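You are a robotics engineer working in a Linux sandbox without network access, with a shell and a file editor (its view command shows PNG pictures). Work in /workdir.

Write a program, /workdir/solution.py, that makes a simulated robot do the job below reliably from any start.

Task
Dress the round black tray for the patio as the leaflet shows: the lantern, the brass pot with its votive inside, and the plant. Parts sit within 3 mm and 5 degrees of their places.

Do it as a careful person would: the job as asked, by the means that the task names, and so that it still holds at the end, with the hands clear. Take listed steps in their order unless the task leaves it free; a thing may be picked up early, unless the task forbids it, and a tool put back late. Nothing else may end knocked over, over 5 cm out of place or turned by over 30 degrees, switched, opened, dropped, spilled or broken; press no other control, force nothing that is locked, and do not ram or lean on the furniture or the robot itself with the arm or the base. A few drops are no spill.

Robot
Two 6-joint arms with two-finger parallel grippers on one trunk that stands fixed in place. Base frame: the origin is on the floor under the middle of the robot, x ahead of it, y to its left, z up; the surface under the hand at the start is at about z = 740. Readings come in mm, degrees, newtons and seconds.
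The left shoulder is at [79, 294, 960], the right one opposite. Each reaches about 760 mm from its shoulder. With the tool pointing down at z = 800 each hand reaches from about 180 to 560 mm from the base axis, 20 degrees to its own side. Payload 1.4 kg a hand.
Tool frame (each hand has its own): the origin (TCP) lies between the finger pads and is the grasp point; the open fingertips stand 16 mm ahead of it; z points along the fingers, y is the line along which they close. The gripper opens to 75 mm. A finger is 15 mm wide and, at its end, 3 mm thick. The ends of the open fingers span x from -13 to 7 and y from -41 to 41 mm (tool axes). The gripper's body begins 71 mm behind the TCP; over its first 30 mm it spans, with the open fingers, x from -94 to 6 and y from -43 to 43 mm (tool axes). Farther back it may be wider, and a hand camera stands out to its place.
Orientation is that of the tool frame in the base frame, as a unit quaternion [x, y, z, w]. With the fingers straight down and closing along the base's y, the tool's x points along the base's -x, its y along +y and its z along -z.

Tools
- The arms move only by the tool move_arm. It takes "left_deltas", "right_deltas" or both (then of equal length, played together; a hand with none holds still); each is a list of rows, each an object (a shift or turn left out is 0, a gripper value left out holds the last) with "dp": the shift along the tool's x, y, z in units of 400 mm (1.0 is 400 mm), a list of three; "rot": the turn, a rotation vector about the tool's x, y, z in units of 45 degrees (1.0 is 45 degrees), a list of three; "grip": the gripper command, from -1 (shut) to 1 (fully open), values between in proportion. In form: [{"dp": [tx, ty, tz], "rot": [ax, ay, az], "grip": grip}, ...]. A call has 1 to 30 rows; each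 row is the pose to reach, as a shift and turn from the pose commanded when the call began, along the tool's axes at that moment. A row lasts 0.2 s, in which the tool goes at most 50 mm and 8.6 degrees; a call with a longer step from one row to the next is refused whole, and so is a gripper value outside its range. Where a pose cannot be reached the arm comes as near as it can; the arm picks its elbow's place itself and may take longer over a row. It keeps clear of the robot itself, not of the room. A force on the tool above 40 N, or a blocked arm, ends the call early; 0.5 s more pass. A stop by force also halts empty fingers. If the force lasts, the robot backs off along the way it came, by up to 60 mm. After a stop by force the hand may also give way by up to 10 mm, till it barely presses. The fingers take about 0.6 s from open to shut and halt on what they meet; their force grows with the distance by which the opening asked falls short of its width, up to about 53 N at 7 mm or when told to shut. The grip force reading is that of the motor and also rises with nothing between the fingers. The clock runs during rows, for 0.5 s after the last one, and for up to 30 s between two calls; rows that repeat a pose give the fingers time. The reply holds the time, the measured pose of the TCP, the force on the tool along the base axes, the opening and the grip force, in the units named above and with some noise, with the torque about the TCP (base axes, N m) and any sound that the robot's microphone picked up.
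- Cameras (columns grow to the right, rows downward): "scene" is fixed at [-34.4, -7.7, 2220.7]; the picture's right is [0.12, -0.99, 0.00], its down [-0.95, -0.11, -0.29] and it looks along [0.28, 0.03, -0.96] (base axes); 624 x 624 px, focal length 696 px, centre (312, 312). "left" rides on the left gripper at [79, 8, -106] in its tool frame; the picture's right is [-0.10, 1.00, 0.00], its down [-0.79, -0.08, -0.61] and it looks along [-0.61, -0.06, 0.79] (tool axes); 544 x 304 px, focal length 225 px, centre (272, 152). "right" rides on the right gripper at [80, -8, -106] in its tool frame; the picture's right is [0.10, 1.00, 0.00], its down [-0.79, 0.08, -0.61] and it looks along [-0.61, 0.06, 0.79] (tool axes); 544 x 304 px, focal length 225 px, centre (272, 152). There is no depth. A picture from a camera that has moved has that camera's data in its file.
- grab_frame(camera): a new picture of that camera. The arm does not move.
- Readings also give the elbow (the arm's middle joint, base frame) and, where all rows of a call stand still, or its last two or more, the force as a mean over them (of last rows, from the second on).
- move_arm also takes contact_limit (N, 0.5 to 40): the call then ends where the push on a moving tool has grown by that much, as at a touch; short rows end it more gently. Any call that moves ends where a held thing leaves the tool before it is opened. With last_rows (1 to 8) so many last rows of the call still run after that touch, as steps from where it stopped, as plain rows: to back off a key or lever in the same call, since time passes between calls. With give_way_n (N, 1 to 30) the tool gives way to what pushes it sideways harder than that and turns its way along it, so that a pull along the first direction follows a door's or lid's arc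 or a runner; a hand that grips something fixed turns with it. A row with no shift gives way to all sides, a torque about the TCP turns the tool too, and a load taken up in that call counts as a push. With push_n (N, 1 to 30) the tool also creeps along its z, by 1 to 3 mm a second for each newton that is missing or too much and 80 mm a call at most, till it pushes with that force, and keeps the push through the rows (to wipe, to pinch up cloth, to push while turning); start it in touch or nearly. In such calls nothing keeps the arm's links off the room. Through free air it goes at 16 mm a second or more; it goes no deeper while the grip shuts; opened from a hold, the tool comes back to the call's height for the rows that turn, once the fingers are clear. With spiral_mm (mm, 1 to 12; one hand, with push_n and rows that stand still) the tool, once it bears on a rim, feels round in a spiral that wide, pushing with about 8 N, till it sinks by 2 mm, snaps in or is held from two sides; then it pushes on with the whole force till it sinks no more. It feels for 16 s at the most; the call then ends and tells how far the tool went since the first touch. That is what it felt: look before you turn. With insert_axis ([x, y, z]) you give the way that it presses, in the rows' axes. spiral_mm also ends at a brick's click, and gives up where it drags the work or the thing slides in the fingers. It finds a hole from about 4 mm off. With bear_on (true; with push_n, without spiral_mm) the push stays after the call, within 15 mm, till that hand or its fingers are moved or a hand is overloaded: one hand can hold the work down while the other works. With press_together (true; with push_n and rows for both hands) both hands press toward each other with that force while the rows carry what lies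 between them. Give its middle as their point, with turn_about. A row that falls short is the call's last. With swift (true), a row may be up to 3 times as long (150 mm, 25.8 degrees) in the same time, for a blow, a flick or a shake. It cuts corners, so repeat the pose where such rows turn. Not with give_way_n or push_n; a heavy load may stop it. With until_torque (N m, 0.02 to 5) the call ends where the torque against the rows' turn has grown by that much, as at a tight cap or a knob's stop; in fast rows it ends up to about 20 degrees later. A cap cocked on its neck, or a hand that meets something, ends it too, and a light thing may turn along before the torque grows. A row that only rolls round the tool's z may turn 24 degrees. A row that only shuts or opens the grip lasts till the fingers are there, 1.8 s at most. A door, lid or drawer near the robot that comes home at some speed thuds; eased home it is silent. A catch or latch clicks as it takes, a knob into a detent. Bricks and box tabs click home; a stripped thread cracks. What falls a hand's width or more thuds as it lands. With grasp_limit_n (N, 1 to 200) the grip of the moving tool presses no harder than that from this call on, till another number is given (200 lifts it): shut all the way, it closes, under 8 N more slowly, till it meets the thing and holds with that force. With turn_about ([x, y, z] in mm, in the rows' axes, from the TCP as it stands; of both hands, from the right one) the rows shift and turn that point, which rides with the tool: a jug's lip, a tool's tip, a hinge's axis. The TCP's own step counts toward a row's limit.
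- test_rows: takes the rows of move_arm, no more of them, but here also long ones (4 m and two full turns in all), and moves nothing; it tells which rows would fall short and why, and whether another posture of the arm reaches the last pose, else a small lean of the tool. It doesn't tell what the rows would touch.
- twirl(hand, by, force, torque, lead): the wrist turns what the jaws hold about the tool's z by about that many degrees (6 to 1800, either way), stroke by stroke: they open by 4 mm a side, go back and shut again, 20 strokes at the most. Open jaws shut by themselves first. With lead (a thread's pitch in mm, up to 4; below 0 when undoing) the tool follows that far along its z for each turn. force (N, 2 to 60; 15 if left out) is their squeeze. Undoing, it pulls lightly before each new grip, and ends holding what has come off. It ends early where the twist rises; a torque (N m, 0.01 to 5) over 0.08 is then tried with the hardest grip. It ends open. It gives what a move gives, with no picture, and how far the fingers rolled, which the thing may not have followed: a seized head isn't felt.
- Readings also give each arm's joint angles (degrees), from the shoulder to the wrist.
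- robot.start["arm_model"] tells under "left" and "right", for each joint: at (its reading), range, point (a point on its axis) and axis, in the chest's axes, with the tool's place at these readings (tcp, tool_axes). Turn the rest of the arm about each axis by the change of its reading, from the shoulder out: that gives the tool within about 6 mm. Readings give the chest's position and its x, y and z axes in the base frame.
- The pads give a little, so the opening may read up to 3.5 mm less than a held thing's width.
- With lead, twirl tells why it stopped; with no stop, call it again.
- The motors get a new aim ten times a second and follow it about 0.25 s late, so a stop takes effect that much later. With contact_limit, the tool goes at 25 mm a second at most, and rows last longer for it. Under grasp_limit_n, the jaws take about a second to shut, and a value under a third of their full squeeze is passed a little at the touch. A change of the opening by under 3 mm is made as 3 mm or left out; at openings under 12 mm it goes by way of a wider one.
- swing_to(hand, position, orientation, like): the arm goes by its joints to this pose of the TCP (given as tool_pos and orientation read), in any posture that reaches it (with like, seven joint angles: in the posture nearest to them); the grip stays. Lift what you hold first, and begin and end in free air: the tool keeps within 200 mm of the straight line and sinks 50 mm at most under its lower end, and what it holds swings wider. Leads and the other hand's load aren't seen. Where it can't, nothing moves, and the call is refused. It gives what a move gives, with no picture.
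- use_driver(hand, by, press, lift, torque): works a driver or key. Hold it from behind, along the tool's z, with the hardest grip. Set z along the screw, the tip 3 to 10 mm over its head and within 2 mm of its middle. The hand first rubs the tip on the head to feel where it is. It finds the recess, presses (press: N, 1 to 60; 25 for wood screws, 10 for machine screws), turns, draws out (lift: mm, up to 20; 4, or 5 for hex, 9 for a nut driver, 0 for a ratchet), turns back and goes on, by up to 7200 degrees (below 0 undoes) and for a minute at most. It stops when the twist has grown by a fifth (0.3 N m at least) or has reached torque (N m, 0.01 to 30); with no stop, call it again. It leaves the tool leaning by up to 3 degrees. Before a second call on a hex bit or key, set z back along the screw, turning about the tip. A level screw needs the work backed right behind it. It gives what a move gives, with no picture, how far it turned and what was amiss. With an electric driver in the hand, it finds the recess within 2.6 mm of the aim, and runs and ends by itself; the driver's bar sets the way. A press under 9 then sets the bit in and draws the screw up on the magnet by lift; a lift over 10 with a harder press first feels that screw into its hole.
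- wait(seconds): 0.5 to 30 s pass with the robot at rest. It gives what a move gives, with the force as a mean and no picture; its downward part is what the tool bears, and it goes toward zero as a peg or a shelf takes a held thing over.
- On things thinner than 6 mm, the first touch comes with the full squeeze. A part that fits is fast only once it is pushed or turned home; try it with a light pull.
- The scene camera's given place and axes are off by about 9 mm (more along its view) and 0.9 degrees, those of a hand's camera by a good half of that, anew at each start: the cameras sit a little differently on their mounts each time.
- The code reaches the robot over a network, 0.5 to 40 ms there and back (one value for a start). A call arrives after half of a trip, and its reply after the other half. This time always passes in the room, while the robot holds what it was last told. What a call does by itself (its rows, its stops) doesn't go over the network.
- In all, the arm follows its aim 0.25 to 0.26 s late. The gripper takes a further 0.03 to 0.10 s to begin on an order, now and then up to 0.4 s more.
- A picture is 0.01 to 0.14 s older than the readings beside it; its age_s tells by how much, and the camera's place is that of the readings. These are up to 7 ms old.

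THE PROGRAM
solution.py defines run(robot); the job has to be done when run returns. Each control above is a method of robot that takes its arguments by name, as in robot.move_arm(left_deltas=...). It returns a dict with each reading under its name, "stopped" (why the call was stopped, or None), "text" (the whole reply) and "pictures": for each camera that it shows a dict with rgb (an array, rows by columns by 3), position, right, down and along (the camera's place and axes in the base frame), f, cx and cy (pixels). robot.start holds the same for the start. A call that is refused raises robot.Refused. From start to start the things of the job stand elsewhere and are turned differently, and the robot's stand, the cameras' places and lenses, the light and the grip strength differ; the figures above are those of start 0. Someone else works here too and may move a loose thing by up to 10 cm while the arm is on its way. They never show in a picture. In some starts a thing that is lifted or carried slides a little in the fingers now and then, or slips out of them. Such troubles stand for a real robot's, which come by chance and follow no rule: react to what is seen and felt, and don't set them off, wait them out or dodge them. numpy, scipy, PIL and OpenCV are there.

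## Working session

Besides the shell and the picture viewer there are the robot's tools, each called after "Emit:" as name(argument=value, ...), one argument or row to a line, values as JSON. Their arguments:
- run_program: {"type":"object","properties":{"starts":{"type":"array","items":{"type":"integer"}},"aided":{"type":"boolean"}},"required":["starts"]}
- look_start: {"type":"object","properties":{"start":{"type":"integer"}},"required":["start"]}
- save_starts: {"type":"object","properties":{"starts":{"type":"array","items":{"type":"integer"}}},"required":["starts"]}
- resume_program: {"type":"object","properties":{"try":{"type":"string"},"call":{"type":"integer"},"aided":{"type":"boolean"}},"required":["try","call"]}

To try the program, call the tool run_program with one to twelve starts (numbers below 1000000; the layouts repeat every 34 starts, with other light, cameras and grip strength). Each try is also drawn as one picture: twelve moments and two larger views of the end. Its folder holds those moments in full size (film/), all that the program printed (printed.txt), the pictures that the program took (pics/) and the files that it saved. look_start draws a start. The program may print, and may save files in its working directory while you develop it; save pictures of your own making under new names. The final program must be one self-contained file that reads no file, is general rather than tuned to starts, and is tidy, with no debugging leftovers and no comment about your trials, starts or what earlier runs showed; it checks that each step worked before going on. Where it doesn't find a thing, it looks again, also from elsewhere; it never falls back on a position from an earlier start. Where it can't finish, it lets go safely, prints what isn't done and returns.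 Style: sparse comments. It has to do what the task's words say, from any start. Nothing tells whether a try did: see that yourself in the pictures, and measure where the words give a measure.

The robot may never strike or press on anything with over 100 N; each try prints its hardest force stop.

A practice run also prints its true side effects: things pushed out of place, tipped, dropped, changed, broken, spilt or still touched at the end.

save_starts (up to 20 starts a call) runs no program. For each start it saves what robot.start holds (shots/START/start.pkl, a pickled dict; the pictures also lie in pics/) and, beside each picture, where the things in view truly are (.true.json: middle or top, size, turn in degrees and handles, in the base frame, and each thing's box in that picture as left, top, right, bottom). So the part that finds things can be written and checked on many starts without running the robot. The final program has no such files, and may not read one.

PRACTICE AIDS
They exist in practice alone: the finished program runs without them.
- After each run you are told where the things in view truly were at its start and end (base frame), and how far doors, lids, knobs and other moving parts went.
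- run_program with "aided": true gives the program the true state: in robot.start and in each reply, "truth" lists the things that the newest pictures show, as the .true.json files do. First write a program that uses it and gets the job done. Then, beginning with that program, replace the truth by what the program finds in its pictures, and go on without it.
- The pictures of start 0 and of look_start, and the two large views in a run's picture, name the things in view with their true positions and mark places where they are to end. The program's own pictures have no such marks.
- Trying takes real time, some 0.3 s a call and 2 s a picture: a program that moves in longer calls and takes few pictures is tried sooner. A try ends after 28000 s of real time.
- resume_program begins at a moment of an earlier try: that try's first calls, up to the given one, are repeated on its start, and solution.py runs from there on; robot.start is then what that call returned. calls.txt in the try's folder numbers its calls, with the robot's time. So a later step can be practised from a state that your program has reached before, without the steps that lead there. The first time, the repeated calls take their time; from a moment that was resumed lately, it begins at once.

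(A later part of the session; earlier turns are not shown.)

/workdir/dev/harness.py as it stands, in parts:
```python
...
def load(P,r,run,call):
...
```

```bash
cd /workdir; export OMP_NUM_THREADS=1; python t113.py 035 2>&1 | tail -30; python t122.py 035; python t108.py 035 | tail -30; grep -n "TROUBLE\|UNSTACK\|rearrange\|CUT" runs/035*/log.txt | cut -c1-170
```

```text
Traceback (most recent call last):
  File "/workdir/t113.py", line 8, in <module>
    if not sys.argv[1] <= run[:3] <= sys.argv[2]: continue
                                     ~~~~~~~~^^^
IndexError: list index out of range
035_start344 l32.0 n 12 own off 0.7 tilt err -0.1 cnt 172 match 73 | other off 0.8 tilt err 0.1 cnt 108 match 88 
035_start349 l48.0 n 2 own off 0.9 tilt err -0.1 cnt 242 match 89 | other off 1.1 tilt err 0.1 cnt 100 match 85 
== votive 13 rim 0 seated 17 X 0 first-time 9
== candle 13 rim 4 seated 14 X 0 first-time 9
== sleeve 13 rim 12 seated 18 X 1 first-time 7
   035_start350 r r r r r S0.4 S0.2 
   035_start350 r r r r r r r X S1.0 S1.8 S0.7 
== pot lid 10 rim 0 seated 20 X 0 first-time 3
   035_start372 S0.8 S0.7 S1.8 S0.7 S0.8 S0.4 
== lantern lid 12 rim 3 seated 26 X 0 first-time 4
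   035_start350 r S1.7 S1.6 S2.3 S1.6 
   035_start350 S0.7 S1.0 S1.1 S1.7 S0.9 S1.7 
   035_start363 S0.9 S1.7 S1.1 S0.8 S0.3 
   035_start363 r r S1.5 S0.0 S0.1 
runs/035_start344/log.txt:328:[119] TROUBLE Trouble('the lantern base is not where it was')
runs/035_start344/log.txt:466:[186] UNSTACK votive
runs/035_start344/log.txt:523:[215] UNSTACK pot
runs/035_start344/log.txt:1252:[591] rearrange 1.94 7 False
runs/035_start344/log.txt:1283:[606] TROUBLE Trouble('the sprig is not in the fingers')
runs/035_start344/log.txt:1297:[612] rearrange 4.17 7 False
runs/035_start344/log.txt:1435:[690] rearrange 2.49 7 False
runs/035_start349/log.txt:875:[397] TROUBLE Trouble('the sprig cannot be made out')
runs/035_start349/log.txt:913:[416] rearrange 3.24 37 False
runs/035_start349/log.txt:1050:[491] rearrange 2.72 7 False
runs/035_start349/log.txt:1180:[566] rearrange 2.95 7 False
runs/035_start350/log.txt:543:[220] TROUBLE Trouble('the left arm cannot reach that far')
runs/035_start350/log.txt:544:[220] TROUBLE in recovery the left arm cannot reach that far
runs/035_start350/log.txt:545:[220] TROUBLE in recovery the left arm cannot reach that far
runs/035_start350/log.txt:547:[222] TROUBLE in recovery the left arm cannot reach that far
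runs/035_start350/log.txt:657:[278] TROUBLE Trouble('the sleeve has slipped')
runs/035_start350/log.txt:663:[281] TROUBLE in recovery the sleeve has slipped
runs/035_start350/log.txt:668:[283] TROUBLE in recovery the sleeve has slipped
runs/035_start350/log.txt:835:[365] TROUBLE Trouble('the pot lid is not where it was')
runs/035_start350/log.txt:1037:[463] UNSTACK sleeve
runs/035_start350/log.txt:1410:[638] TROUBLE Trouble('the sleeve does not go into its place')
runs/035_start350/log.txt:1525:[697] UNSTACK lantern base
runs/035_start350/log.txt:1666:[775] TROUBLE Trouble('the lantern base is not in its place')
runs/035_start350/log.txt:2445:[1161] rearrange 2.06 37 False
runs/035_start350/log.txt:2458:[1167] TROUBLE Trouble('the sprig is not where it was')
runs/035_start350/log.txt:2495:[1188] rearrange 3.16 37 False
runs/035_start350/log.txt:2508:[1194] TROUBLE Trouble('the sprig is not where it was')
runs/035_start350/log.txt:2551:[1219] rearrange 4.78 37 False
runs/035_start350/log.txt:2564:[1225] TROUBLE Trouble('the sprig is not where it was')
runs/035_start350/log.txt:2607:[1250] rearrange 6.1 37 False
runs/035_start350/log.txt:2620:[1256] TROUBLE Trouble('the sprig is not where it was')
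runs/035_start350/log.txt:2663:[1281] rearrange 5.28 7 False
runs/035_start350/log.txt:2721:[1311] TROUBLE Trouble('the sprig is not where it was')
runs/035_start350/log.txt:2852:[1386] rearrange 4.48 7 False
runs/035_start351/log.txt:407:[158] TROUBLE Trouble('the lantern base is not in its place')
runs/035_start351/log.txt:948:[439] rearrange 2.08 37 False
runs/035_start351/log.txt:1094:[520] rearrange 2.9 7 False
runs/035_start351/log.txt:1231:[596] rearrange 12.94 37 True
runs/035_start351/log.txt:1274:[623] rearrange 0.82 37 False
runs/035_start354/log.txt:836:[366] rearrange 1.76 7 False
runs/035_start354/log.txt:980:[444] rearrange 2.44 37 False
runs/035_start354/log.txt:1114:[520] rearrange 7.2 37 True
runs/035_start354/log.txt:1266:[604] rearrange 6.95 37 True
runs/035_start356/log.txt:358:[137] TROUBLE Trouble('the lantern base is not in its place')
runs/035_start356/log.txt:990:[461] rearrange 1.66 37 False
runs/035_start356/log.txt:1003:[467] TROUBLE Trouble('the sprig is not where it was')
runs/035_start356/log.txt:1040:[488] rearrange 3.23 7 False
runs/035_start356/log.txt:1176:[565] rearrange 3.53 7 False
runs/035_start363/log.txt:210:[62] CUT right stopped in row 10 (right hand): the held thing left the tool; the commanded pose is now the measured one []
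runs/035_start363/log.txt:211:[62] TROUBLE Trouble('the right arm was stopped')
runs/035_start363/log.txt:668:[291] TROUBLE Trouble('the pot lid cannot be brought to its place')
runs/035_start363/log.txt:923:[416] UNSTACK candle
runs/035_start363/log.txt:1081:[502] UNSTACK lantern base
runs/035_start363/log.txt:1470:[697] rearrange 2.37 7 False
runs/035_start363/log.txt:1607:[773] rearrange 3.76 7 False
runs/035_start363/log.txt:1749:[848] rearrange 4.95 7 False
runs/035_start363/log.txt:1894:[930] rearrange 7.5 7 False
runs/035_start363/log.txt:1911:[939] TROUBLE Trouble('the sprig is not in the fingers')
runs/035_start363/log.txt:1923:[945] rearrange 9.19 37 True
runs/035_start367/log.txt:454:[182] UNSTACK pot
runs/035_start367/log.txt:978:[461] CUT right None ['right hand out of reach, approached as far as the arm can']
runs/035_start367/log.txt:979:[461] TROUBLE Trouble('the right arm was stopped')
runs/035_start367/log.txt:998:[470] rearrange 1.43 37 False
runs/035_start367/log.txt:1136:[549] rearrange 2.53 37 False
runs/035_start371/log.txt:328:[121] TROUBLE Trouble('the pot is not in its place')
runs/035_start371/log.txt:380:[147] TROUBLE Trouble('the pot is not in its place')
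runs/035_start371/log.txt:1035:[485] rearrange 1.87 37 False
runs/035_start371/log.txt:1179:[563] rearrange 2.16 7 False
runs/035_start371/log.txt:1318:[638] rearrange 19.64 37 True
runs/035_start372/log.txt:1100:[504] rearrange 2.33 7 False
runs/035_start372/log.txt:1249:[591] rearrange 3.11 7 False/workdir/t122.py:20: RuntimeWarning: Mean of empty slice.
  print(d[5:],pitch,'n',len(own),'own off %.1f tilt err %.1f cnt %d match %d'%tuple(own[:,1:].mean(0)),'| other off %.1f tilt err %.1f cnt %d match %d'%tuple(oth[:,1:].mean(0)) if len(oth) else '','' if 'placed' in l else l[l.index('(')+1:][:40])
numpy/_core/_methods.py:136: RuntimeWarning: invalid value encountered in divide
  ret = um.true_divide(
Traceback (most recent call last):
  File "/workdir/t122.py", line 20, in <module>
    print(d[5:],pitch,'n',len(own),'own off %.1f tilt err %.1f cnt %d match %d'%tuple(own[:,1:].mean(0)),'| other off %.1f tilt err %.1f cnt %d match %d'%tuple(oth[:,1:].mean(0)) if len(oth) else '','' if 'placed' in l else l[l.index('(')+1:][:40])
                                   ~~~~~~~~~~~~~~~~~~~~~~~~~~~~~~~~~~~~~~~~~~~~^~~~~~~~~~~~~~~~~~~~~~~~~
ValueError: cannot convert float NaN to integer
```

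```bash
cd /workdir && export OMP_NUM_THREADS=1; python t113.py 035 035 2>&1 | tail -30; sed -n 505,670p runs/035_start350/log.txt | grep -v "play\|^\[[0-9]*\] go " | cut -c1-260
```

```text
('candle', 'left') 10 placed mean [-0.3  0.3] sd [0.8  0.49] | last mean [-0.3  0.3] sd [0.8  0.49] max [1.14 1.3  2.02]
('lantern base', 'left') 10 placed mean [-0.2  0.5] sd [0.64 0.75] | last mean [0.1 0. ] sd [0.63 0.9 ] max [1.3  1.7  1.92]
('lantern lid', 'left') 10 placed mean [-0.5  0.3] sd [0.92 0.92] | last mean [-0.4  0.3] sd [0.81 0.92] max [1.3  1.92 1.92]
('planter', 'right') 10 placed mean [-0.2 -0.2] sd [0.67 0.7 ] | last mean [-0.  -0.3] sd [0.78 0.63] max [1.48 1.48 1.84]
('pot', 'left') 3 placed mean [-0.63 -0.13] sd [0.47 1.25] | last mean [-0.3  0.2] sd [0.   0.82] max [0.36 0.85 1.24]
('pot', 'right') 7 placed mean [-0.44 -0.37] sd [0.64 0.73] | last mean [-0.16 -0.23] sd [0.35 0.49] max [0.85 0.85 0.85]
('pot lid', 'right') 10 placed mean [-0.3 -0.5] sd [0.63 0.78] | last mean [-0.3 -0.5] sd [0.63 0.78] max [1.06 2.22 2.22]
('sleeve', 'left') 10 placed mean [-0.   0.2] sd [0.7  1.12] | last mean [-0.   0.3] sd [0.7  0.92] max [1.3 1.7 1.7]
('votive', 'left') 9 placed mean [ 0.14 -1.02] sd [0.68 0.79] | last mean [ 0.14 -1.02] sd [0.68 0.79] max [1.71 1.82 2.82]
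('votive', 'right') 1 placed mean [0.7 1.2] sd [0. 0.] | last mean [0.7 1.2] sd [0. 0.] max [1.39]
[207] moved candle 0.16 0.83 [  9.46 -16.05  -2.75   2.61  -0.9    6.58]
[207] look 93 right lane:110/64 cane:54/83 tray:70/93 leat:58/98 plar:203/99 land:32/94 slee:44/68
[207]      | lantern base true [534  37 759] t0 y-18 err [18.   4.8 -0.7] t0.4 | candle true [530  40 837] t3 y12 err [17.   3.8  0.6] t3.1
[207] over candle [-7.24  2.57 41.09] 3.09
    [207] go right 1 [ 157.72 -525.68 1037.93] [-72.  -5.  95.  80.   0.   0.]
[210] look 94 left lane:162/3 cane:105/32 tray:55/4 leat:23/4 pott:48/0 plar:222/7 blok:82/6
[210]      | lantern base true [534  37 759] t0 y-18 err [18.   4.8 -0.7] t0.4 | candle true [522  48 820] t3 y13 err [22.5 -0.   8.8] t1.5
[210] over candle [-8.5   6.63 32.26] 1.48
    [210] aim [-0.59  0.28] [ 0.48 -0.51] [0. 0.]
[212] look 95 left lane:198/48 cane:108/37 tray:54/78 leat:22/95 pott:36/100 plar:212/95 blok:44/30
[212]      | lantern base true [534  37 759] t0 y-18 err [18.1  4.7 -0.7] t0.6 | candle true [541  36 831] t2 y13 err [ 9.2  9.7 -9.1] t0.8
[212] over candle [-2.29  4.18 25.34] 0.75
    [212] aim [-1.24  0.98] [ 0.48 -0.51] [0. 0.]
[214] look 96 left lane:208/65 cane:107/28 tray:54/83 leat:25/88 plar:211/98 blok:47/32
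[214]      | lantern base true [534  37 759] t0 y-18 err [18.1  4.7 -0.7] t0.6 | candle true [545  31 833] t3 y13 err [ 8.6  9.6 -9.2] t0.4
[214] over candle [ 1.92 -1.39 27.24] 0.39
    [214] aim [-0.54  0.28] [ 0.48 -0.51] [0. 0.]
[216] look 97 left lane:203/72 cane:110/50 tray:52/81 leat:25/84 pott:30/100 plar:215/90 blok:50/46
[216]      | lantern base true [534  37 759] t0 y-18 err [18.1  4.7 -0.6] t0.5 | candle true [542  32 833] t2 y13 err [  6.8  11.  -13.8] t2.9
[216] over candle [-4.51  3.02 22.69] 2.89
    [216] aim [-1.24  0.93] [ 0.48 -0.51] [0. 0.]
[218] moved candle 0.29 0.88 [ 3.03 18.07  9.03 -7.33 -2.22  2.1 ]
[218] look 98 left lane:199/68 cane:95/88 tray:54/83 leat:32/72 plar:211/88 blok:47/51
[218]      | lantern base true [534  37 759] t0 y-18 err [18.   4.7 -0.6] t0.5 | candle true [547  31 838] t4 y13 err [15.8  6.2 -1.1] t7.2
[218] over candle [15.98 -6.91 40.64] 7.2
    [218] aim [-0.54  0.23] [ 0.48 -0.51] [0. 0.]
[220] look 99 left lane:232/64 cane:95/94 tray:53/81 leat:19/100 pott:50/0 plar:213/82 blok:42/29
[220]      | lantern base true [534  37 759] t0 y-18 err [18.9  3.8 -0.6] t0.6 | candle true [535  36 816] t2 y12 err [19.3  3.7 -0.6] t0.8
[220] over candle [ 1.71 -1.73 18.76] 0.79
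    [220] aim [-0.54  0.23] [ 0.92 -1.06] [0. 0.]
[220] TROUBLE Trouble('the left arm cannot reach that far')
[220] TROUBLE in recovery the left arm cannot reach that far
[220] TROUBLE in recovery the left arm cannot reach that far
[222] TROUBLE in recovery the left arm cannot reach that far
    [222] go left 4 [494.38   1.94 913.4 ] [-47.72  51.32  55.81  63.41  28.47  80.15]
[225] look 100 left cane:53/98 tray:150/91 leat:51/78 lane:213/83 pott:126/82 plar:160/97 vote:38/84 sprg:20/100
[225]      | candle true [534  36 797] t0 y12 err [19.5  4.9 -1.9] t2.1
[225] choose candle left 1.44 pitch 40.0
[225] choose candle left 1.35 pitch 32.0
    [225] go left 1 [548.14  42.27 880.9 ] [-28.77  46.35  66.36  37.86   0.52   1.54]
[227] look 101 left cane:88/92 tray:45/82 leat:57/75 lane:152/61 plar:228/91 blok:83/58
[227]      | candle true [534  36 797] t0 y12 err [18.7  5.  -1.4] t2.0
[229] look 102 left cane:97/90 tray:43/84 leat:57/70 pott:35/97 lane:195/62 plar:229/85 blok:43/42
[229]      | candle true [534  36 797] t0 y12 err [18.4  5.1 -1.4] t1.9
[231] look 103 left cane:99/79 tray:38/74 leat:49/73 pott:82/83 lane:256/73
[231]      | candle true [534  36 797] t0 y12 err [18.4  5.  -1.5] t1.7
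[231] at grasp [ 0.62 -0.5   1.41 -0.11 -0.43 -0.11]
[233] gripped candle 45.2
[234] look 104 left cane:61/75 tray:38/82 leat:29/66 pott:82/46 lane:256/72
[234]      | candle true [534  36 797] t0 y12 err [17.2  5.5 -1.2] t2.5
[236] look 105 left cane:98/91 tray:48/83 leat:39/64 pott:15/100 lane:193/72 plar:233/86 blok:53/55
[236]      | candle true [533  36 849] t0 y12 err [17.6  5.7 -1.3] t0.7
[236] lifted candle 45.2 [ 3.09 -0.6  -0.44  1.2   1.54  1.02]
    [236] go left 1 [549.66  42.83 873.34] [-28.76  47.17  66.5   37.01   1.19  -0.48]
[238] look 106 left lane:176/65 cane:98/88 tray:47/85 leat:35/94 plar:214/93 blok:43/42 sprg:16/56
[238]      | lantern base true [535  36 759] t0 y-17 err [17.9  5.1 -0.6] t0.3 | candle true [536  36 852] t1 y16 err [18.1  5.8 -1.1] t0.5
[240] look 107 left lane:206/70 cane:73/89 tray:47/94 leat:33/91 pott:31/100 plar:213/78 sprg:16/100
[240]      | lantern base true [535  36 759] t0 y-17 err [17.9  5.1 -0.6] t0.3 | candle true [535  37 835] t0 y16 err [17.5  5.4 -0.7] t0.1
[240] over candle [-0.22  1.22 37.6 ] 0.15
    [240] aim [0.08 0.11] [0. 0.] [0. 0.]
[242] look 108 left lane:215/67 cane:73/89 tray:48/90 leat:32/91 pott:44/100 plar:108/85 sprg:14/93
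[242]      | lantern base true [535  36 759] t0 y-17 err [17.9  5.1 -0.6] t0.3 | candle true [535  37 824] t0 y16 err [17.4  5.5 -0.9] t0.1
[242] over candle [-0.47  1.48 26.49] 0.12
    [242] aim [0.07 0.32] [0. 0.] [0. 0.]
[244] look 109 left lane:226/71 cane:47/79 tray:49/84 leat:29/100 pott:53/100
[244]      | lantern base true [535  36 759] t0 y-17 err [17.9  5.4 -0.6] t0.3 | candle true [535  37 813] t0 y16 err [17.   5.5 -1.5] t0.1
[244] over candle [-0.78  1.22 14.9 ] 0.13
    [244] aim [0.07 0.32] [0. 0.] [0. 0.]
[246] look 110 left lane:253/72 cane:35/83 tray:41/78 leat:25/100 pott:71/89
[246]      | lantern base true [535  36 759] t0 y-17 err [17.9  5.5 -0.6] t0.2 | candle true [534  36 797] t0 y16 err [18.   6.5 -1. ] t0.1
[246] over candle [-0.81  0.88 -0.58] 0.14
    [246] aim [0.07 0.32] [0. 0.] [-0.12  0.05]
[249] look 111 left lane:154/67 cane:94/90 tray:45/96 leat:45/69 plar:213/83 blok:32/44
[249]      | lantern base true [535  36 759] t0 y-17 err [17.6  5.6 -0.6] t0.2 | candle true [535  36 797] t0 y16 err [16.6  6.5 -1. ] t0.2
    [249] go left 1 [498.35  29.72 955.78] [-43.77  38.74  67.72  61.34  23.28 104.86]
[251] look 112 left lane:194/86 cane:44/89 leat:49/86 tray:175/97 pott:101/83 plar:133/94 blok:76/100 vote:26/69 sprg:18/100 sprg:14/100 sprg:16/100
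[251]      | lantern base true [535  36 759] t0 y-17 err [17.7  5.6 -0.6] t0.2 | candle true [535  36 797] t0 y16 err [16.9  6.3 -1.1] t0.3
[251] over candle [-0.49  0.66 -0.72] 0.33
[251] placed candle [('lantern base', np.float64(1.2)), ('candle', np.float64(0.4))]
    [251] go left 1 [500.05 359.05 960.15] [-8.76 30.16 81.03 62.08 29.99 75.75]
[253] look 113 left slee:204/98 leat:25/96 land:130/78
[253]      | sleeve true [503 423 815] t0 y55 err [14.6  4.8 -0.5] t0.0
[253] choose sleeve left 6.81 pitch 40.0
[253] choose sleeve left 6.81 pitch 40.0
    [253] go left 1 [503.11 475.31 929.67] [20.01 21.15 97.84 25.27  2.26 -1.26]
[255] look 114 left slee:302/90 leat:29/100
[255]      | sleeve true [503 423 815] t0 y55 err [14.6  4.8 -0.5] t0.0
[257] look 115 left slee:295/70 leat:24/100
[257]      | sleeve true [503 423 815] t0 y55 err [14.6  4.8 -0.5] t0.0
[259] look 116 left slee:42/40 leat:15/100
[259]      | sleeve true [503 423 815] t0 y55 err [14.6  4.8 -0.5] t0.0
[259] at grasp [ 0.44 -0.51  1.51  0.04 -0.06 -0.27]
[261] gripped sleeve 6.5
[262] look 117 left slee:42/74 leat:23/100
[262]      | sleeve true [512 424 816] t1 y63 err [13.2  5.4 -1.1] t0.9
[264] look 118 left leat:17/35
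[264]      | sleeve true [510 423 838] t0 y63 err [12.   5.7 -2. ] t0.6
[264] lifted sleeve 6.5 [-4.01 -1.06  5.31 -2.88 -0.31 -4.13]
    [264] go left 2 [571.89  87.37 996.91] [-23.18  40.82  51.86  51.45   0.02   0.84]
[266] look 119 left leat:14/86 plar:71/99 blok:44/98
[266]      | lantern base true [535  36 759] t0 y-17 err [17.8  5.6 -0.7] t0.2 | sleeve true [535  40 929] t1 y16 err [18.   5.6 -0.3] t0.5
[268] look 120 left plar:92/89 blok:45/82 sprg:16/94
[268]      | lantern base true [535  36 759] t0 y-17 err [17.8  5.6 -0.6] t0.2 | sleeve true [535  37 854] t1 y15 err [16.5  5.9 -0.6] t0.2
[268] over sleeve [-1.11  1.62 27.03] 0.23
    [268] aim [-0.24  0.3 ] [0. 0.] [0. 0.]
    [268] go right 1 [457.75   0.42 896.  ] [ 34.66  22.75 103.66  15.4   -1.66  51.32]
[270] moved sleeve 0.46 0.65 [ -6.76 -17.15   1.9    3.08  -1.85   1.95]
[270] look 121 right lane:49/100 slee:88/65 tray:28/86 pott:70/99 leat:44/77 plar:248/95
[270]      | lantern base true [535  36 759] t0 y-17 err [17.8  5.5 -0.6] t0.2 | sleeve true [533  36 851] t1 y15 err [ 15.4   3.5 -15.2] t5.8
[270] over sleeve [-11.89  -1.37   9.88] 5.83
    [270] go right 1 [531.98 -63.24 878.32] [ 22.14  35.56  84.85  36.28  30.03 -85.08]
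[272] look 122 right lane:50/80 slee:73/18 tray:29/93 leat:48/71 plar:358/92 pott:68/93 land:44/95
[272]      | lantern base true [535  36 759] t0 y-17 err [17.9  5.5 -0.7] t0.2 | sleeve true [532  36 850] t1 y15 err [ 16.5   3.4 -14.1] t5.8
[272] over sleeve [-11.98  -1.38   9.92] 5.83
[275] look 123 left leat:27/85 plar:92/93 blok:23/83 sprg:14/79
[275]      | lantern base true [535  36 759] t0 y-17 err [18.   5.5 -0.7] t0.2 | sleeve true [538  39 861] t6 y15 err [ 15.3   2.7 -18.5] t0.3
[276] look 124 right lane:34/100 slee:81/15 tray:30/90 leat:48/73 plar:367/93 pott:67/91 land:47/91
[276]      | lantern base true [535  36 759] t0 y-17 err [18.4  5.3 -0.7] t0.2 | sleeve true [539  39 861] t6 y15 err [ 14.3   2.8 -18.5] t0.3
    [276] go right 1 [ 157.58 -524.68 1037.81] [-72.  -5.  95.  80.   0.   0.]
[278] TROUBLE Trouble('the sleeve has slipped')
    [279] go left 3 [528.2  353.69 924.76] [  4.06  17.56 106.81  14.4    4.57  -0.33]
[281] look 125 left 
[281]      | sleeve true [527 303 860] t7 y47 err [ 14.3   0.5 -19. ] t0.1
[281] TROUBLE in recovery the sleeve has slipped
    [281] go left 1 [528.2  353.69 924.75] [  4.06  17.58 106.81  14.33   4.59  -0.31]
[283] look 126 left 
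[283]      | sleeve true [527 303 860] t7 y47 err [ 14.8   0.9 -19.1] t0.1
[283] TROUBLE in recovery the sleeve has slipped
```

```bash
cd /workdir && sed -n 455,505p runs/035_start350/log.txt | grep -v "play\|^ *\[[0-9]*\] go " | cut -c1-230; ls runs/035_start350 | head -20; cat t106.py
```

```text
[183] look 82 left cane:121/80 leat:70/93 tray:50/70 slee:21/48 lane:75/71
[183]      | candle true [571 282 785] t0 y38 err [16.5  5.7 -0.2] t0.1
[185] look 83 left cane:135/87 leat:32/100 slee:22/59 tray:38/53 lane:44/73
[185]      | candle true [571 282 785] t0 y38 err [16.5  5.7 -0.2] t0.1
[185] at grasp [-0.36 -0.77 -0.49 -0.16  0.22 -0.13]
[187] gripped candle 45.2
[188] look 84 left cane:95/91 leat:33/100 slee:23/43 tray:38/55 lane:44/70
[188]      | candle true [571 282 785] t0 y38 err [16.7  5.  -0.5] t0.5
[190] look 85 left cane:97/93 leat:42/95 tray:42/60 slee:22/55 lane:55/73
[190]      | candle true [572 282 810] t0 y38 err [15.8  5.2 -1.7] t0.3
[190] lifted candle 45.2 [-0.93  0.46 -0.53 -0.57 -0.56 -0.58]
[192] look 86 left lane:200/66 cane:94/86 tray:59/76 leat:28/82 plar:239/97 blok:98/43
[192]      | lantern base true [534  37 759] t0 y-18 err [17.8  5.2 -0.7] t0.1 | candle true [535  37 853] t1 y13 err [18.8  4.9 -1. ] t1.0
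[194] look 87 left lane:212/66 cane:96/94 tray:59/68 leat:21/95 pott:50/100 plar:224/97 blok:82/54
[194]      | lantern base true [534  37 759] t0 y-18 err [17.8  5.1 -0.6] t0.1 | candle true [534  36 834] t0 y13 err [18.4  5.6 -0.8] t0.8
[194] over candle [ 0.95 -1.02 36.6 ] 0.76
    [194] aim [ 0.28 -0.52] [0. 0.] [0. 0.]
[196] look 88 left lane:225/53 cane:96/96 tray:58/76 leat:19/100 pott:66/98 plar:220/86 blok:47/49
[196]      | lantern base true [534  37 759] t0 y-18 err [17.9  5.1 -0.7] t0.1 | candle true [532  38 820] t1 y13 err [17.6  5.9 -1.5] t0.2
[196] over candle [-2.19  1.68 21.88] 0.2
    [196] aim [-0.42 -0.11] [0. 0.] [0. 0.]
[199] look 89 left lane:218/59 cane:94/95 tray:51/82 leat:21/100 pott:59/100 plar:218/94 blok:50/50
[199]      | lantern base true [534  37 759] t0 y-18 err [18.4  4.6 -0.7] t0.1 | candle true [533  39 824] t2 y13 err [18.2  5.5 -1. ] t0.4
[199] over candle [-1.28  3.12 26.39] 0.37
    [199] aim [-0.77  0.59] [0. 0.] [0. 0.]
[201] look 90 left lane:222/59 cane:94/91 tray:52/87 leat:20/100 pott:54/100 plar:220/93 blok:53/36
[201]      | lantern base true [534  37 759] t0 y-18 err [18.5  4.4 -0.7] t0.1 | candle true [534  36 825] t1 y13 err [18.6  5.2 -0.9] t0.3
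[201] over candle [ 0.19 -0.01 27.49] 0.32
    [201] aim [-0.59  0.28] [0. 0.] [0. 0.]
[203] look 91 left lane:222/73 cane:94/94 tray:56/79 leat:21/100 pott:48/100 plar:219/95 blok:51/49
[203]      | lantern base true [534  37 759] t0 y-18 err [18.1  4.7 -0.6] t0.1 | candle true [538  33 826] t0 y13 err [17.1  5.7 -0.5] t1.4
[203] over candle [ 3.92 -3.52 28.9 ] 1.39
    [203] aim [-0.59  0.28] [ 0.48 -0.51] [0. 0.]
[205] moved lantern base 0.17 0.61 [-0.82 -3.94 -0.16  1.16  0.7  -0.67]
[205] look 92 left lane:210/61 cane:94/91 tray:58/62 leat:24/83 plar:230/94 blok:98/44 sprg:14/0
[205]      | lantern base true [534  37 759] t0 y-18 err [18.6  4.3 -0.9] t0.4 | candle true [537  35 847] t1 y12 err [19.4  4.3 -1.7] t0.7
[205] over candle [ 4.29 -2.24 48.88] 0.66
    [205] aim [ 0.11 -0.42] [ 0.48 -0.51] [0. 0.]
calls.txt
film
film.png
log.pkl
log.txt
pics
printed.txt
snaps.pkl
solution.py
truth.pkl
v003.jpg
v005.jpg
v008.jpg
v010.jpg
v012.jpg
v014.jpg
v016.jpg
v018.jpg
v021.jpg
v023.jpg
import sys, json, numpy as np
from PIL import Image, ImageDraw
items = [a.split(':') for a in sys.argv[2:]]; cols = int(sys.argv[1])
w = 1500 // cols; h = w * 304 // 544
sheet = Image.new('RGB', (cols * w, -(-len(items) // cols) * h))
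for i, (run, n) in enumerate(items):
    import glob
    f = glob.glob(f'runs/{run}/pics/{int(n):03d}_*.png')[0]; j = json.load(open(f[:-3] + 'json'))
    im = Image.open(f).convert('RGB').resize((w, h))
    ImageDraw.Draw(im).text((3, 3), f'{run} {n} ' + '%d %d %d' % tuple(j['position']), fill=(255, 255, 0))
    sheet.paste(im, (i % cols * w, i // cols * h))
sheet.save('tmp/sheet.png')
```

View /workdir/runs/035_start350/v270.jpg

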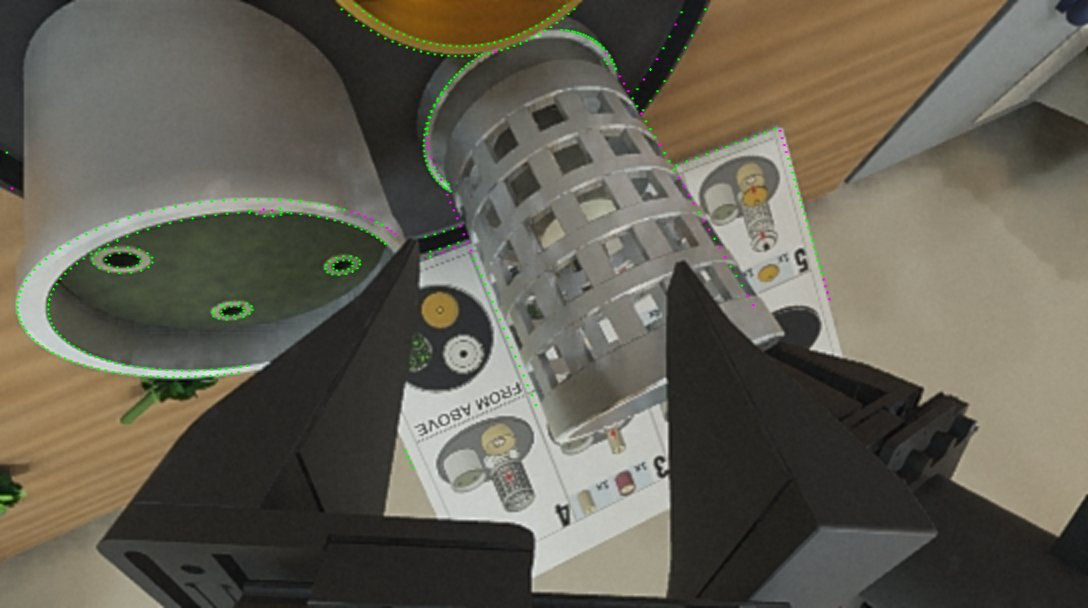

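```bash
cd /workdir && cat t118.py; OMP_NUM_THREADS=1 python t118.py 035_start350 189 222 2>&1 | cut -c1-220
```

```text
import sys,pickle,glob;import numpy as np
np.set_printoptions(precision=1,suppress=True,linewidth=200)
log=pickle.load(open(glob.glob(f'runs/{sys.argv[1]}*')[0]+'/log.pkl','rb'))
for c in range(int(sys.argv[2]),int(sys.argv[3])+1):
    n,k,r=log[c]
    sp=[(t['centre'],t['yaw'],t['tilt']) for t in r.get('truth') or [] if 'sprig' in t['name']]
    print(c,n,r.get('right_tool_pos'),r.get('right_width'),r.get('right_grasp_force'),r.get('right_contact_force'),sp)
189 move_arm [133.1, -522.1, 1037.5] 74.9 0.1 [-0.1, -0.9, -1.1] [([765.0, -230.0, 762.0], 105.0, 90), ([649.0, -483.0, 762.0], 104.0, 90), ([637.0, -265.0, 762.0], -155.0, 90), ([375.0, -508.0, 762.0], -63.0, 90)]
190 grab_frame None None None None [([765.0, -230.0, 762.0], 105.0, 90), ([649.0, -483.0, 762.0], 104.0, 90), ([637.0, -265.0, 762.0], -155.0, 90), ([375.0, -508.0, 762.0], -63.0, 90)]
191 move_arm [133.1, -522.0, 1037.5] 74.9 0.0 [-0.7, -1.2, 0.0] [([765.0, -230.0, 762.0], 105.0, 90), ([649.0, -483.0, 762.0], 104.0, 90), ([637.0, -265.0, 762.0], -155.0, 90), ([375.0, -508.0, 762.0], -63.0, 90)]
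192 grab_frame None None None None [([765.0, -230.0, 762.0], 105.0, 90), ([649.0, -483.0, 762.0], 104.0, 90), ([637.0, -265.0, 762.0], -155.0, 90), ([375.0, -508.0, 762.0], -63.0, 90)]
193 move_arm [133.1, -522.0, 1037.5] 74.9 0.1 [0.9, -0.5, 0.2] [([765.0, -230.0, 762.0], 105.0, 90), ([649.0, -483.0, 762.0], 104.0, 90), ([637.0, -265.0, 762.0], -155.0, 90), ([375.0, -508.0, 762.0], -63.0, 90)]
194 grab_frame None None None None [([765.0, -230.0, 762.0], 105.0, 90), ([649.0, -483.0, 762.0], 104.0, 90), ([637.0, -265.0, 762.0], -155.0, 90), ([375.0, -508.0, 762.0], -63.0, 90)]
195 move_arm [133.1, -521.9, 1037.6] 74.9 0.0 [1.0, -1.3, -0.3] [([765.0, -230.0, 762.0], 105.0, 90), ([649.0, -483.0, 762.0], 104.0, 90), ([637.0, -265.0, 762.0], -155.0, 90), ([375.0, -508.0, 762.0], -63.0, 90)]
196 grab_frame None None None None [([765.0, -230.0, 762.0], 105.0, 90), ([649.0, -483.0, 762.0], 104.0, 90), ([637.0, -265.0, 762.0], -155.0, 90), ([375.0, -508.0, 762.0], -63.0, 90)]
197 move_arm [133.1, -521.9, 1037.6] 74.9 0.1 [-0.3, -1.1, 0.9] [([765.0, -230.0, 762.0], 105.0, 90), ([649.0, -483.0, 762.0], 104.0, 90), ([637.0, -265.0, 762.0], -155.0, 90), ([375.0, -508.0, 762.0], -63.0, 90)]
198 move_arm [133.1, -521.9, 1037.6] 74.9 0.0 [0.9, -1.0, 0.6] [([765.0, -230.0, 762.0], 105.0, 90), ([649.0, -483.0, 762.0], 104.0, 90), ([637.0, -265.0, 762.0], -155.0, 90), ([375.0, -508.0, 762.0], -63.0, 90)]
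199 grab_frame None None None None [([765.0, -230.0, 762.0], 105.0, 90), ([649.0, -483.0, 762.0], 104.0, 90), ([637.0, -265.0, 762.0], -155.0, 90), ([375.0, -508.0, 762.0], -63.0, 90)]
200 move_arm [133.1, -521.8, 1037.6] 74.9 0.2 [-0.4, -1.5, -0.8] [([765.0, -230.0, 762.0], 105.0, 90), ([649.0, -483.0, 762.0], 104.0, 90), ([637.0, -265.0, 762.0], -155.0, 90), ([375.0, -508.0, 762.0], -63.0, 90)]
201 grab_frame None None None None [([765.0, -230.0, 762.0], 105.0, 90), ([649.0, -483.0, 762.0], 104.0, 90), ([637.0, -265.0, 762.0], -155.0, 90), ([375.0, -508.0, 762.0], -63.0, 90)]
202 move_arm [133.1, -521.8, 1037.6] 74.9 0.0 [0.8, -0.7, 0.9] [([765.0, -230.0, 762.0], 105.0, 90), ([649.0, -483.0, 762.0], 104.0, 90), ([637.0, -265.0, 762.0], -155.0, 90), ([375.0, -508.0, 762.0], -63.0, 90)]
203 grab_frame None None None None [([765.0, -230.0, 762.0], 105.0, 90), ([649.0, -483.0, 762.0], 104.0, 90), ([637.0, -265.0, 762.0], -155.0, 90), ([375.0, -508.0, 762.0], -63.0, 90)]
204 move_arm [132.8, -521.8, 1037.7] 74.9 0.1 [0.5, -1.1, 0.2] [([765.0, -230.0, 762.0], 105.0, 90), ([649.0, -483.0, 762.0], 104.0, 90), ([637.0, -265.0, 762.0], -155.0, 90), ([375.0, -508.0, 762.0], -63.0, 90)]
205 grab_frame None None None None [([765.0, -230.0, 762.0], 105.0, 90), ([649.0, -483.0, 762.0], 104.0, 90), ([637.0, -265.0, 762.0], -155.0, 90), ([375.0, -508.0, 762.0], -63.0, 90)]
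206 move_arm [484.3, -67.5, 929.3] 74.9 0.2 [-11.5, -2.6, -2.6] [([765.0, -230.0, 762.0], 105.0, 90), ([649.0, -483.0, 762.0], 104.0, 90), ([637.0, -265.0, 762.0], -155.0, 90), ([375.0, -508.0, 762.0], -63.0, 90), ([510.
207 grab_frame None None None None [([765.0, -230.0, 762.0], 105.0, 90), ([649.0, -483.0, 762.0], 104.0, 90), ([637.0, -265.0, 762.0], -155.0, 90), ([375.0, -508.0, 762.0], -63.0, 90), ([510.0, -410.0, 760.0], -90.0, 0)]
208 move_arm [134.1, -528.6, 1038.1] 74.9 0.1 [-0.2, 5.2, -5.8] [([765.0, -230.0, 762.0], 105.0, 90), ([649.0, -483.0, 762.0], 104.0, 90), ([637.0, -265.0, 762.0], -155.0, 90), ([375.0, -508.0, 762.0], -63.0, 90)]
209 move_arm [133.9, -528.4, 1038.3] 74.9 0.0 [-0.8, 5.4, -4.4] [([765.0, -230.0, 762.0], 105.0, 90), ([649.0, -483.0, 762.0], 104.0, 90), ([637.0, -265.0, 762.0], -155.0, 90), ([375.0, -508.0, 762.0], -63.0, 90)]
210 grab_frame None None None None [([765.0, -230.0, 762.0], 105.0, 90), ([649.0, -483.0, 762.0], 104.0, 90), ([637.0, -265.0, 762.0], -155.0, 90), ([375.0, -508.0, 762.0], -63.0, 90)]
211 move_arm [133.9, -528.6, 1038.5] 74.9 0.1 [-0.3, 5.9, -5.2] [([765.0, -230.0, 762.0], 105.0, 90), ([649.0, -483.0, 762.0], 104.0, 90), ([637.0, -265.0, 762.0], -155.0, 90), ([375.0, -508.0, 762.0], -63.0, 90)]
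212 grab_frame None None None None [([765.0, -230.0, 762.0], 105.0, 90), ([649.0, -483.0, 762.0], 104.0, 90), ([637.0, -265.0, 762.0], -155.0, 90), ([375.0, -508.0, 762.0], -63.0, 90)]
213 move_arm [134.0, -528.6, 1038.7] 74.9 0.1 [0.0, 5.0, -4.0] [([765.0, -230.0, 762.0], 105.0, 90), ([649.0, -483.0, 762.0], 104.0, 90), ([637.0, -265.0, 762.0], -155.0, 90), ([375.0, -508.0, 762.0], -63.0, 90)]
214 grab_frame None None None None [([765.0, -230.0, 762.0], 105.0, 90), ([649.0, -483.0, 762.0], 104.0, 90), ([637.0, -265.0, 762.0], -155.0, 90), ([375.0, -508.0, 762.0], -63.0, 90)]
215 move_arm [133.9, -528.8, 1038.8] 74.9 0.1 [0.1, 4.7, -4.2] [([765.0, -230.0, 762.0], 105.0, 90), ([649.0, -483.0, 762.0], 104.0, 90), ([637.0, -265.0, 762.0], -155.0, 90), ([375.0, -508.0, 762.0], -63.0, 90)]
216 grab_frame None None None None [([765.0, -230.0, 762.0], 105.0, 90), ([649.0, -483.0, 762.0], 104.0, 90), ([637.0, -265.0, 762.0], -155.0, 90), ([375.0, -508.0, 762.0], -63.0, 90)]
217 move_arm [133.8, -529.0, 1039.0] 74.9 0.1 [-0.2, 4.5, -4.5] [([765.0, -230.0, 762.0], 105.0, 90), ([649.0, -483.0, 762.0], 104.0, 90), ([637.0, -265.0, 762.0], -155.0, 90), ([375.0, -508.0, 762.0], -63.0, 90)]
218 grab_frame None None None None [([765.0, -230.0, 762.0], 105.0, 90), ([649.0, -483.0, 762.0], 104.0, 90), ([637.0, -265.0, 762.0], -155.0, 90), ([375.0, -508.0, 762.0], -63.0, 90)]
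219 move_arm [133.6, -529.5, 1039.1] 74.9 0.0 [-0.1, 3.9, -4.4] [([765.0, -230.0, 762.0], 105.0, 90), ([649.0, -483.0, 762.0], 104.0, 90), ([637.0, -265.0, 762.0], -155.0, 90), ([375.0, -508.0, 762.0], -63.0, 90)]
220 grab_frame None None None None [([765.0, -230.0, 762.0], 105.0, 90), ([649.0, -483.0, 762.0], 104.0, 90), ([637.0, -265.0, 762.0], -155.0, 90), ([375.0, -508.0, 762.0], -63.0, 90)]
221 move_arm [133.5, -529.7, 1039.2] 74.9 0.1 [0.0, 3.8, -4.5] [([765.0, -230.0, 762.0], 105.0, 90), ([649.0, -483.0, 762.0], 104.0, 90), ([637.0, -265.0, 762.0], -155.0, 90), ([375.0, -508.0, 762.0], -63.0, 90)]
222 move_arm [133.4, -529.8, 1039.3] 74.9 0.1 [-0.5, 4.5, -3.7] [([765.0, -230.0, 762.0], 105.0, 90), ([649.0, -483.0, 762.0], 104.0, 90), ([637.0, -265.0, 762.0], -155.0, 90), ([375.0, -508.0, 762.0], -63.0, 90)]
```

```bash
cd /workdir && cat > t126.py <<'EOF'
import sys,pickle,glob;import numpy as np
np.set_printoptions(precision=1,suppress=True,linewidth=200)
log=pickle.load(open(glob.glob(f'runs/{sys.argv[1]}*')[0]+'/log.pkl','rb'));s=sys.argv[4]
for c in range(int(sys.argv[2]),int(sys.argv[3])+1):
    n,k,r=log[c]
    if n=='move_arm' and s+'_deltas' in k:
        rows=k[s+'_deltas'];print(c,len(rows),'cmd',np.array(rows[-1]['dp'])*400,np.array(rows[-1]['rot'])*45,'|',r.get(s+'_tool_pos'),r.get(s+'_width'),r.get(s+'_contact_force'),r.get(s+'_joint angles'),r.get('stopped'),[x for x in r if 'reach' in x])
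EOF
python t126.py 035_start350 189 222 left | cut -c1-230; grep -n "play" runs/035_start350/log.txt | sed -n 1,3p;  awk 'NR>=463 && NR<=546' runs/035_start350/log.txt | grep play | cut -c1-200
```

```text
189 10 cmd [-23.9   0.5 -46.1] [ 0.1 -2.7 -0. ] | [570.1, 282.0, 825.6] 45.2 [1.2, -0.5, -6.0] [2.1, 51.7, 0.0, 65.1, 44.0, 89.7, -2.5] None []
191 19 cmd [  24.6 -245.2  -16.2] [10.6  4.5 24.8] | [536.8, 42.1, 870.1] 45.2 [-10.4, 7.4, -1.8] [28.2, 61.1, 0.0, 37.4, 61.8, 89.0, -1.7] None []
193 9 cmd [ 3.6  4.3 24.8] [-2.7 -0.5 -1.6] | [535.0, 42.2, 850.3] 45.2 [-2.2, 2.8, 2.0] [28.6, 60.7, 0.0, 42.4, 57.6, 89.9, -1.3] None []
195 6 cmd [6.  5.8 9.8] [-0.2  0.6  1.7] | [533.3, 45.2, 836.3] 45.2 [-2.8, 1.7, 1.8] [28.5, 61.8, 0.0, 43.4, 56.8, 90.0, -1.8] None []
197 5 cmd [-12.7  -1.9 -33.7] [ 1.1 -1.5 -1. ] | [531.4, 45.9, 837.4] 45.2 [-3.9, 3.2, -4.3] [28.4, 62.2, 0.0, 42.3, 58.2, 89.9, -1.8] None []
198 5 cmd [ 9.6  3.1 21.9] [-1.2  2.5  0. ] | [535.4, 45.1, 841.7] 45.2 [-12.8, 7.9, -2.9] [28.5, 63.1, 0.0, 39.7, 59.3, 90.5, -1.8] None []
200 5 cmd [ -2.8 -13.3  -0.2] [ 2.6 -0.4 -0.6] | [536.8, 39.8, 842.9] 45.2 [-16.2, 10.3, -2.6] [28.8, 64.2, 0.0, 37.4, 60.2, 90.1, -1.6] None []
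202 7 cmd [-17.3   9.7 -15.8] [-0.1 -5.1 -1.1] | [539.7, 40.4, 843.3] 45.2 [10.3, -6.3, -0.4] [28.4, 62.6, 0.0, 40.6, 57.4, 89.8, -1.2] None []
204 11 cmd [ 10.1   6.6 -10.2] [-1.   5.2  1.9] | [538.4, 43.5, 858.1] 45.2 [5.9, -3.7, 0.6] [28.3, 67.7, 0.0, 26.8, 68.1, 90.0, -2.0] None []
209 6 cmd [-19.8  -5.7 -12.7] [-2.3 -7.3 -0.8] | [535.7, 46.3, 851.7] 45.2 [3.3, -0.8, -2.9] [28.5, 60.1, 0.0, 43.4, 57.2, 91.0, -1.7] None []
211 6 cmd [11.6 -3.2 35.9] [0.1 1.7 1.1] | [542.7, 40.9, 847.4] 45.2 [-13.3, 8.6, -1.8] [28.7, 61.2, 0.0, 42.6, 55.5, 91.1, -1.7] None []
213 5 cmd [-5.4 -8.6 -2.1] [ 2.4 -0.9 -0.9] | [545.2, 35.0, 849.2] 45.2 [-11.3, 7.9, -0.9] [29.0, 61.2, 0.0, 42.3, 54.5, 90.8, -1.5] None []
215 5 cmd [  3.4  10.5 -30. ] [-0.1  0.9  1. ] | [543.1, 40.1, 849.1] 45.2 [10.5, -6.2, -1.9] [28.6, 60.3, 0.0, 43.9, 54.4, 90.7, -1.8] None []
217 6 cmd [-14.    2.8  -0.7] [ 1.  -5.4 -1.5] | [546.9, 39.7, 852.8] 45.2 [15.9, -9.4, -0.9] [28.1, 57.3, 0.0, 49.2, 49.4, 89.3, -1.6] None []
219 12 cmd [44.  -0.2 38.1] [ 0.7 12.4 -0.5] | [540.7, 41.7, 833.4] 45.2 [-13.5, 6.6, -0.7] [28.1, 67.2, 0.0, 33.6, 61.7, 89.0, -1.7] None []
221 9 cmd [ 0.7 -1.6 24.4] [-1.1 -1.4  0.6] | [539.6, 41.0, 815.1] 45.2 [-1.8, 0.7, 1.0] [28.2, 67.4, 0.0, 37.3, 58.1, 89.1, -1.7] None []
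222 6 cmd [ -8.   -0.6 -18.6] [-0.1 -0.8  0.1] | [540.9, 39.4, 815.7] 59.3 [-2.1, 1.1, -1.2] [28.3, 67.8, 0.0, 36.3, 58.4, 89.1, -1.7] None []
2:    [1] play r 17 q [-71.57  -5.32  95.08  79.7   -0.18   0.51] err [ 0.43 -0.32  0.08 -0.3  -0.18  0.51] way [-1 -1 -1  1 -1  1]
4:    [2] play l 10 q [-31.66  -8.31 103.45  72.57  -0.44  -5.61] err [ 0.44  0.51 -0.44 -0.16  0.13 -0.11] way [ 1 -1  1  1 -1  1]
17:    [4] play l 21 q [-60.01  10.11  97.6   61.5   31.69  57.7 ] err [ 0.29 -0.27  0.25  0.24 -0.17  0.44] way [-1 -1  1 -1  1  1]
    [189] play l 10 q [-2.13 51.67 65.1  44.02 -0.31  2.5 ] err [ 0.01  0.36 -0.61  0.42 -0.02 -0.08] way [ 0 -1 -1  1  0  0]
    [191] play l 19 q [-28.23  61.07  37.38  61.79  -1.01   1.7 ] err [ 0.06  0.52 -1.74  0.49 -0.63  0.11] way [-1  1 -1  1 -1  1]
    [193] play l 9 q [-28.57  60.75  42.4   57.57  -0.09   1.3 ] err [ 0.   -0.48  1.06 -0.89 -0.14 -0.27] way [-1  1  1 -1  1 -1]
    [195] play l 6 q [-28.45  61.81  43.38  56.76   0.02   1.8 ] err [ 0.12  0.42 -0.17  0.12 -0.12  0.  ] way [ 0  1  1 -1  1  1]
    [197] play l 5 q [-28.44  62.21  42.28  58.16  -0.11   1.8 ] err [ 0.04  0.69  0.23 -0.22 -0.13 -0.02] way [ 0  0 -1  1  0  0]
    [198] play l 5 q [-28.5   63.07  39.71  59.34   0.5    1.8 ] err [ 0.02 -0.17  0.2  -0.03  0.29  0.01] way [ 0  1 -1  1  1  0]
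    [200] play l 5 q [-28.78  64.16  37.38  60.2    0.1    1.6 ] err [-0.12  0.54 -1.26  0.7   0.01  0.04] way [-1  1 -1  1 -1 -1]
    [202] play l 7 q [-28.45  62.56  40.55  57.36  -0.21   1.2 ] err [-0.01 -1.18 -0.52  0.43 -0.02 -0.19] way [ 1 -1  1 -1 -1 -1]
    [204] play l 11 q [-28.35  67.71  26.82  68.13  -0.02   2.  ] err [-0.14  3.   -3.88  1.61  0.25  0.24] way [ 1  1 -1  1  0  1]
    [206] play r 27 q [18.89 35.12 75.63 43.71 28.99  3.  ] err [ 0.01  0.14 -0.03  0.07  0.08 -0.15] way [ 1  1 -1  1  1 -1]
    [208] play r 27 q [-72.2   -5.3   95.41  79.61   0.3   -0.3 ] err [-0.2  -0.3   0.41 -0.39  0.3  -0.3 ] way [-1  1 -1  1 -1 -1]
    [209] play l 6 q [-28.52  60.08  43.39  57.2    1.     1.7 ] err [ 0.11 -0.68  1.51  0.29 -0.07 -0.09] way [-1 -1  1 -1  1 -1]
    [211] play l 6 q [-28.7   61.16  42.55  55.47   1.1    1.7 ] err [ 0.14  0.1  -0.71  0.58  0.03  0.03] way [-1  1 -1 -1  1  0]
    [213] play l 5 q [-29.    61.19  42.3   54.5    0.8    1.5 ] err [-0.07 -0.04  0.06 -0.39 -0.21 -0.07] way [-1  1 -1 -1 -1 -1]
    [215] play l 5 q [-28.63  60.32  43.88  54.36   0.69   1.8 ] err [ 0.16 -0.41  0.7  -0.18 -0.02  0.11] way [ 1 -1  1  1 -1  1]
    [217] play l 6 q [-28.05  57.34  49.2   49.38  -0.69   1.6 ] err [-0.04  0.43 -0.89  0.48  0.07 -0.12] way [ 1 -1  1 -1 -1  0]
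    [219] play l 12 q [-28.09  67.16  33.58  61.71  -1.     1.7 ] err [-0.14  0.51 -1.77  0.37  0.06 -0.01] way [ 1  1 -1  1 -1  0]
    [221] play l 9 q [-28.23  67.37  37.29  58.11  -0.91   1.7 ] err [-0.09  0.7  -1.25  0.95  0.09 -0.02] way [ 0  1  1 -1  0  0]
```

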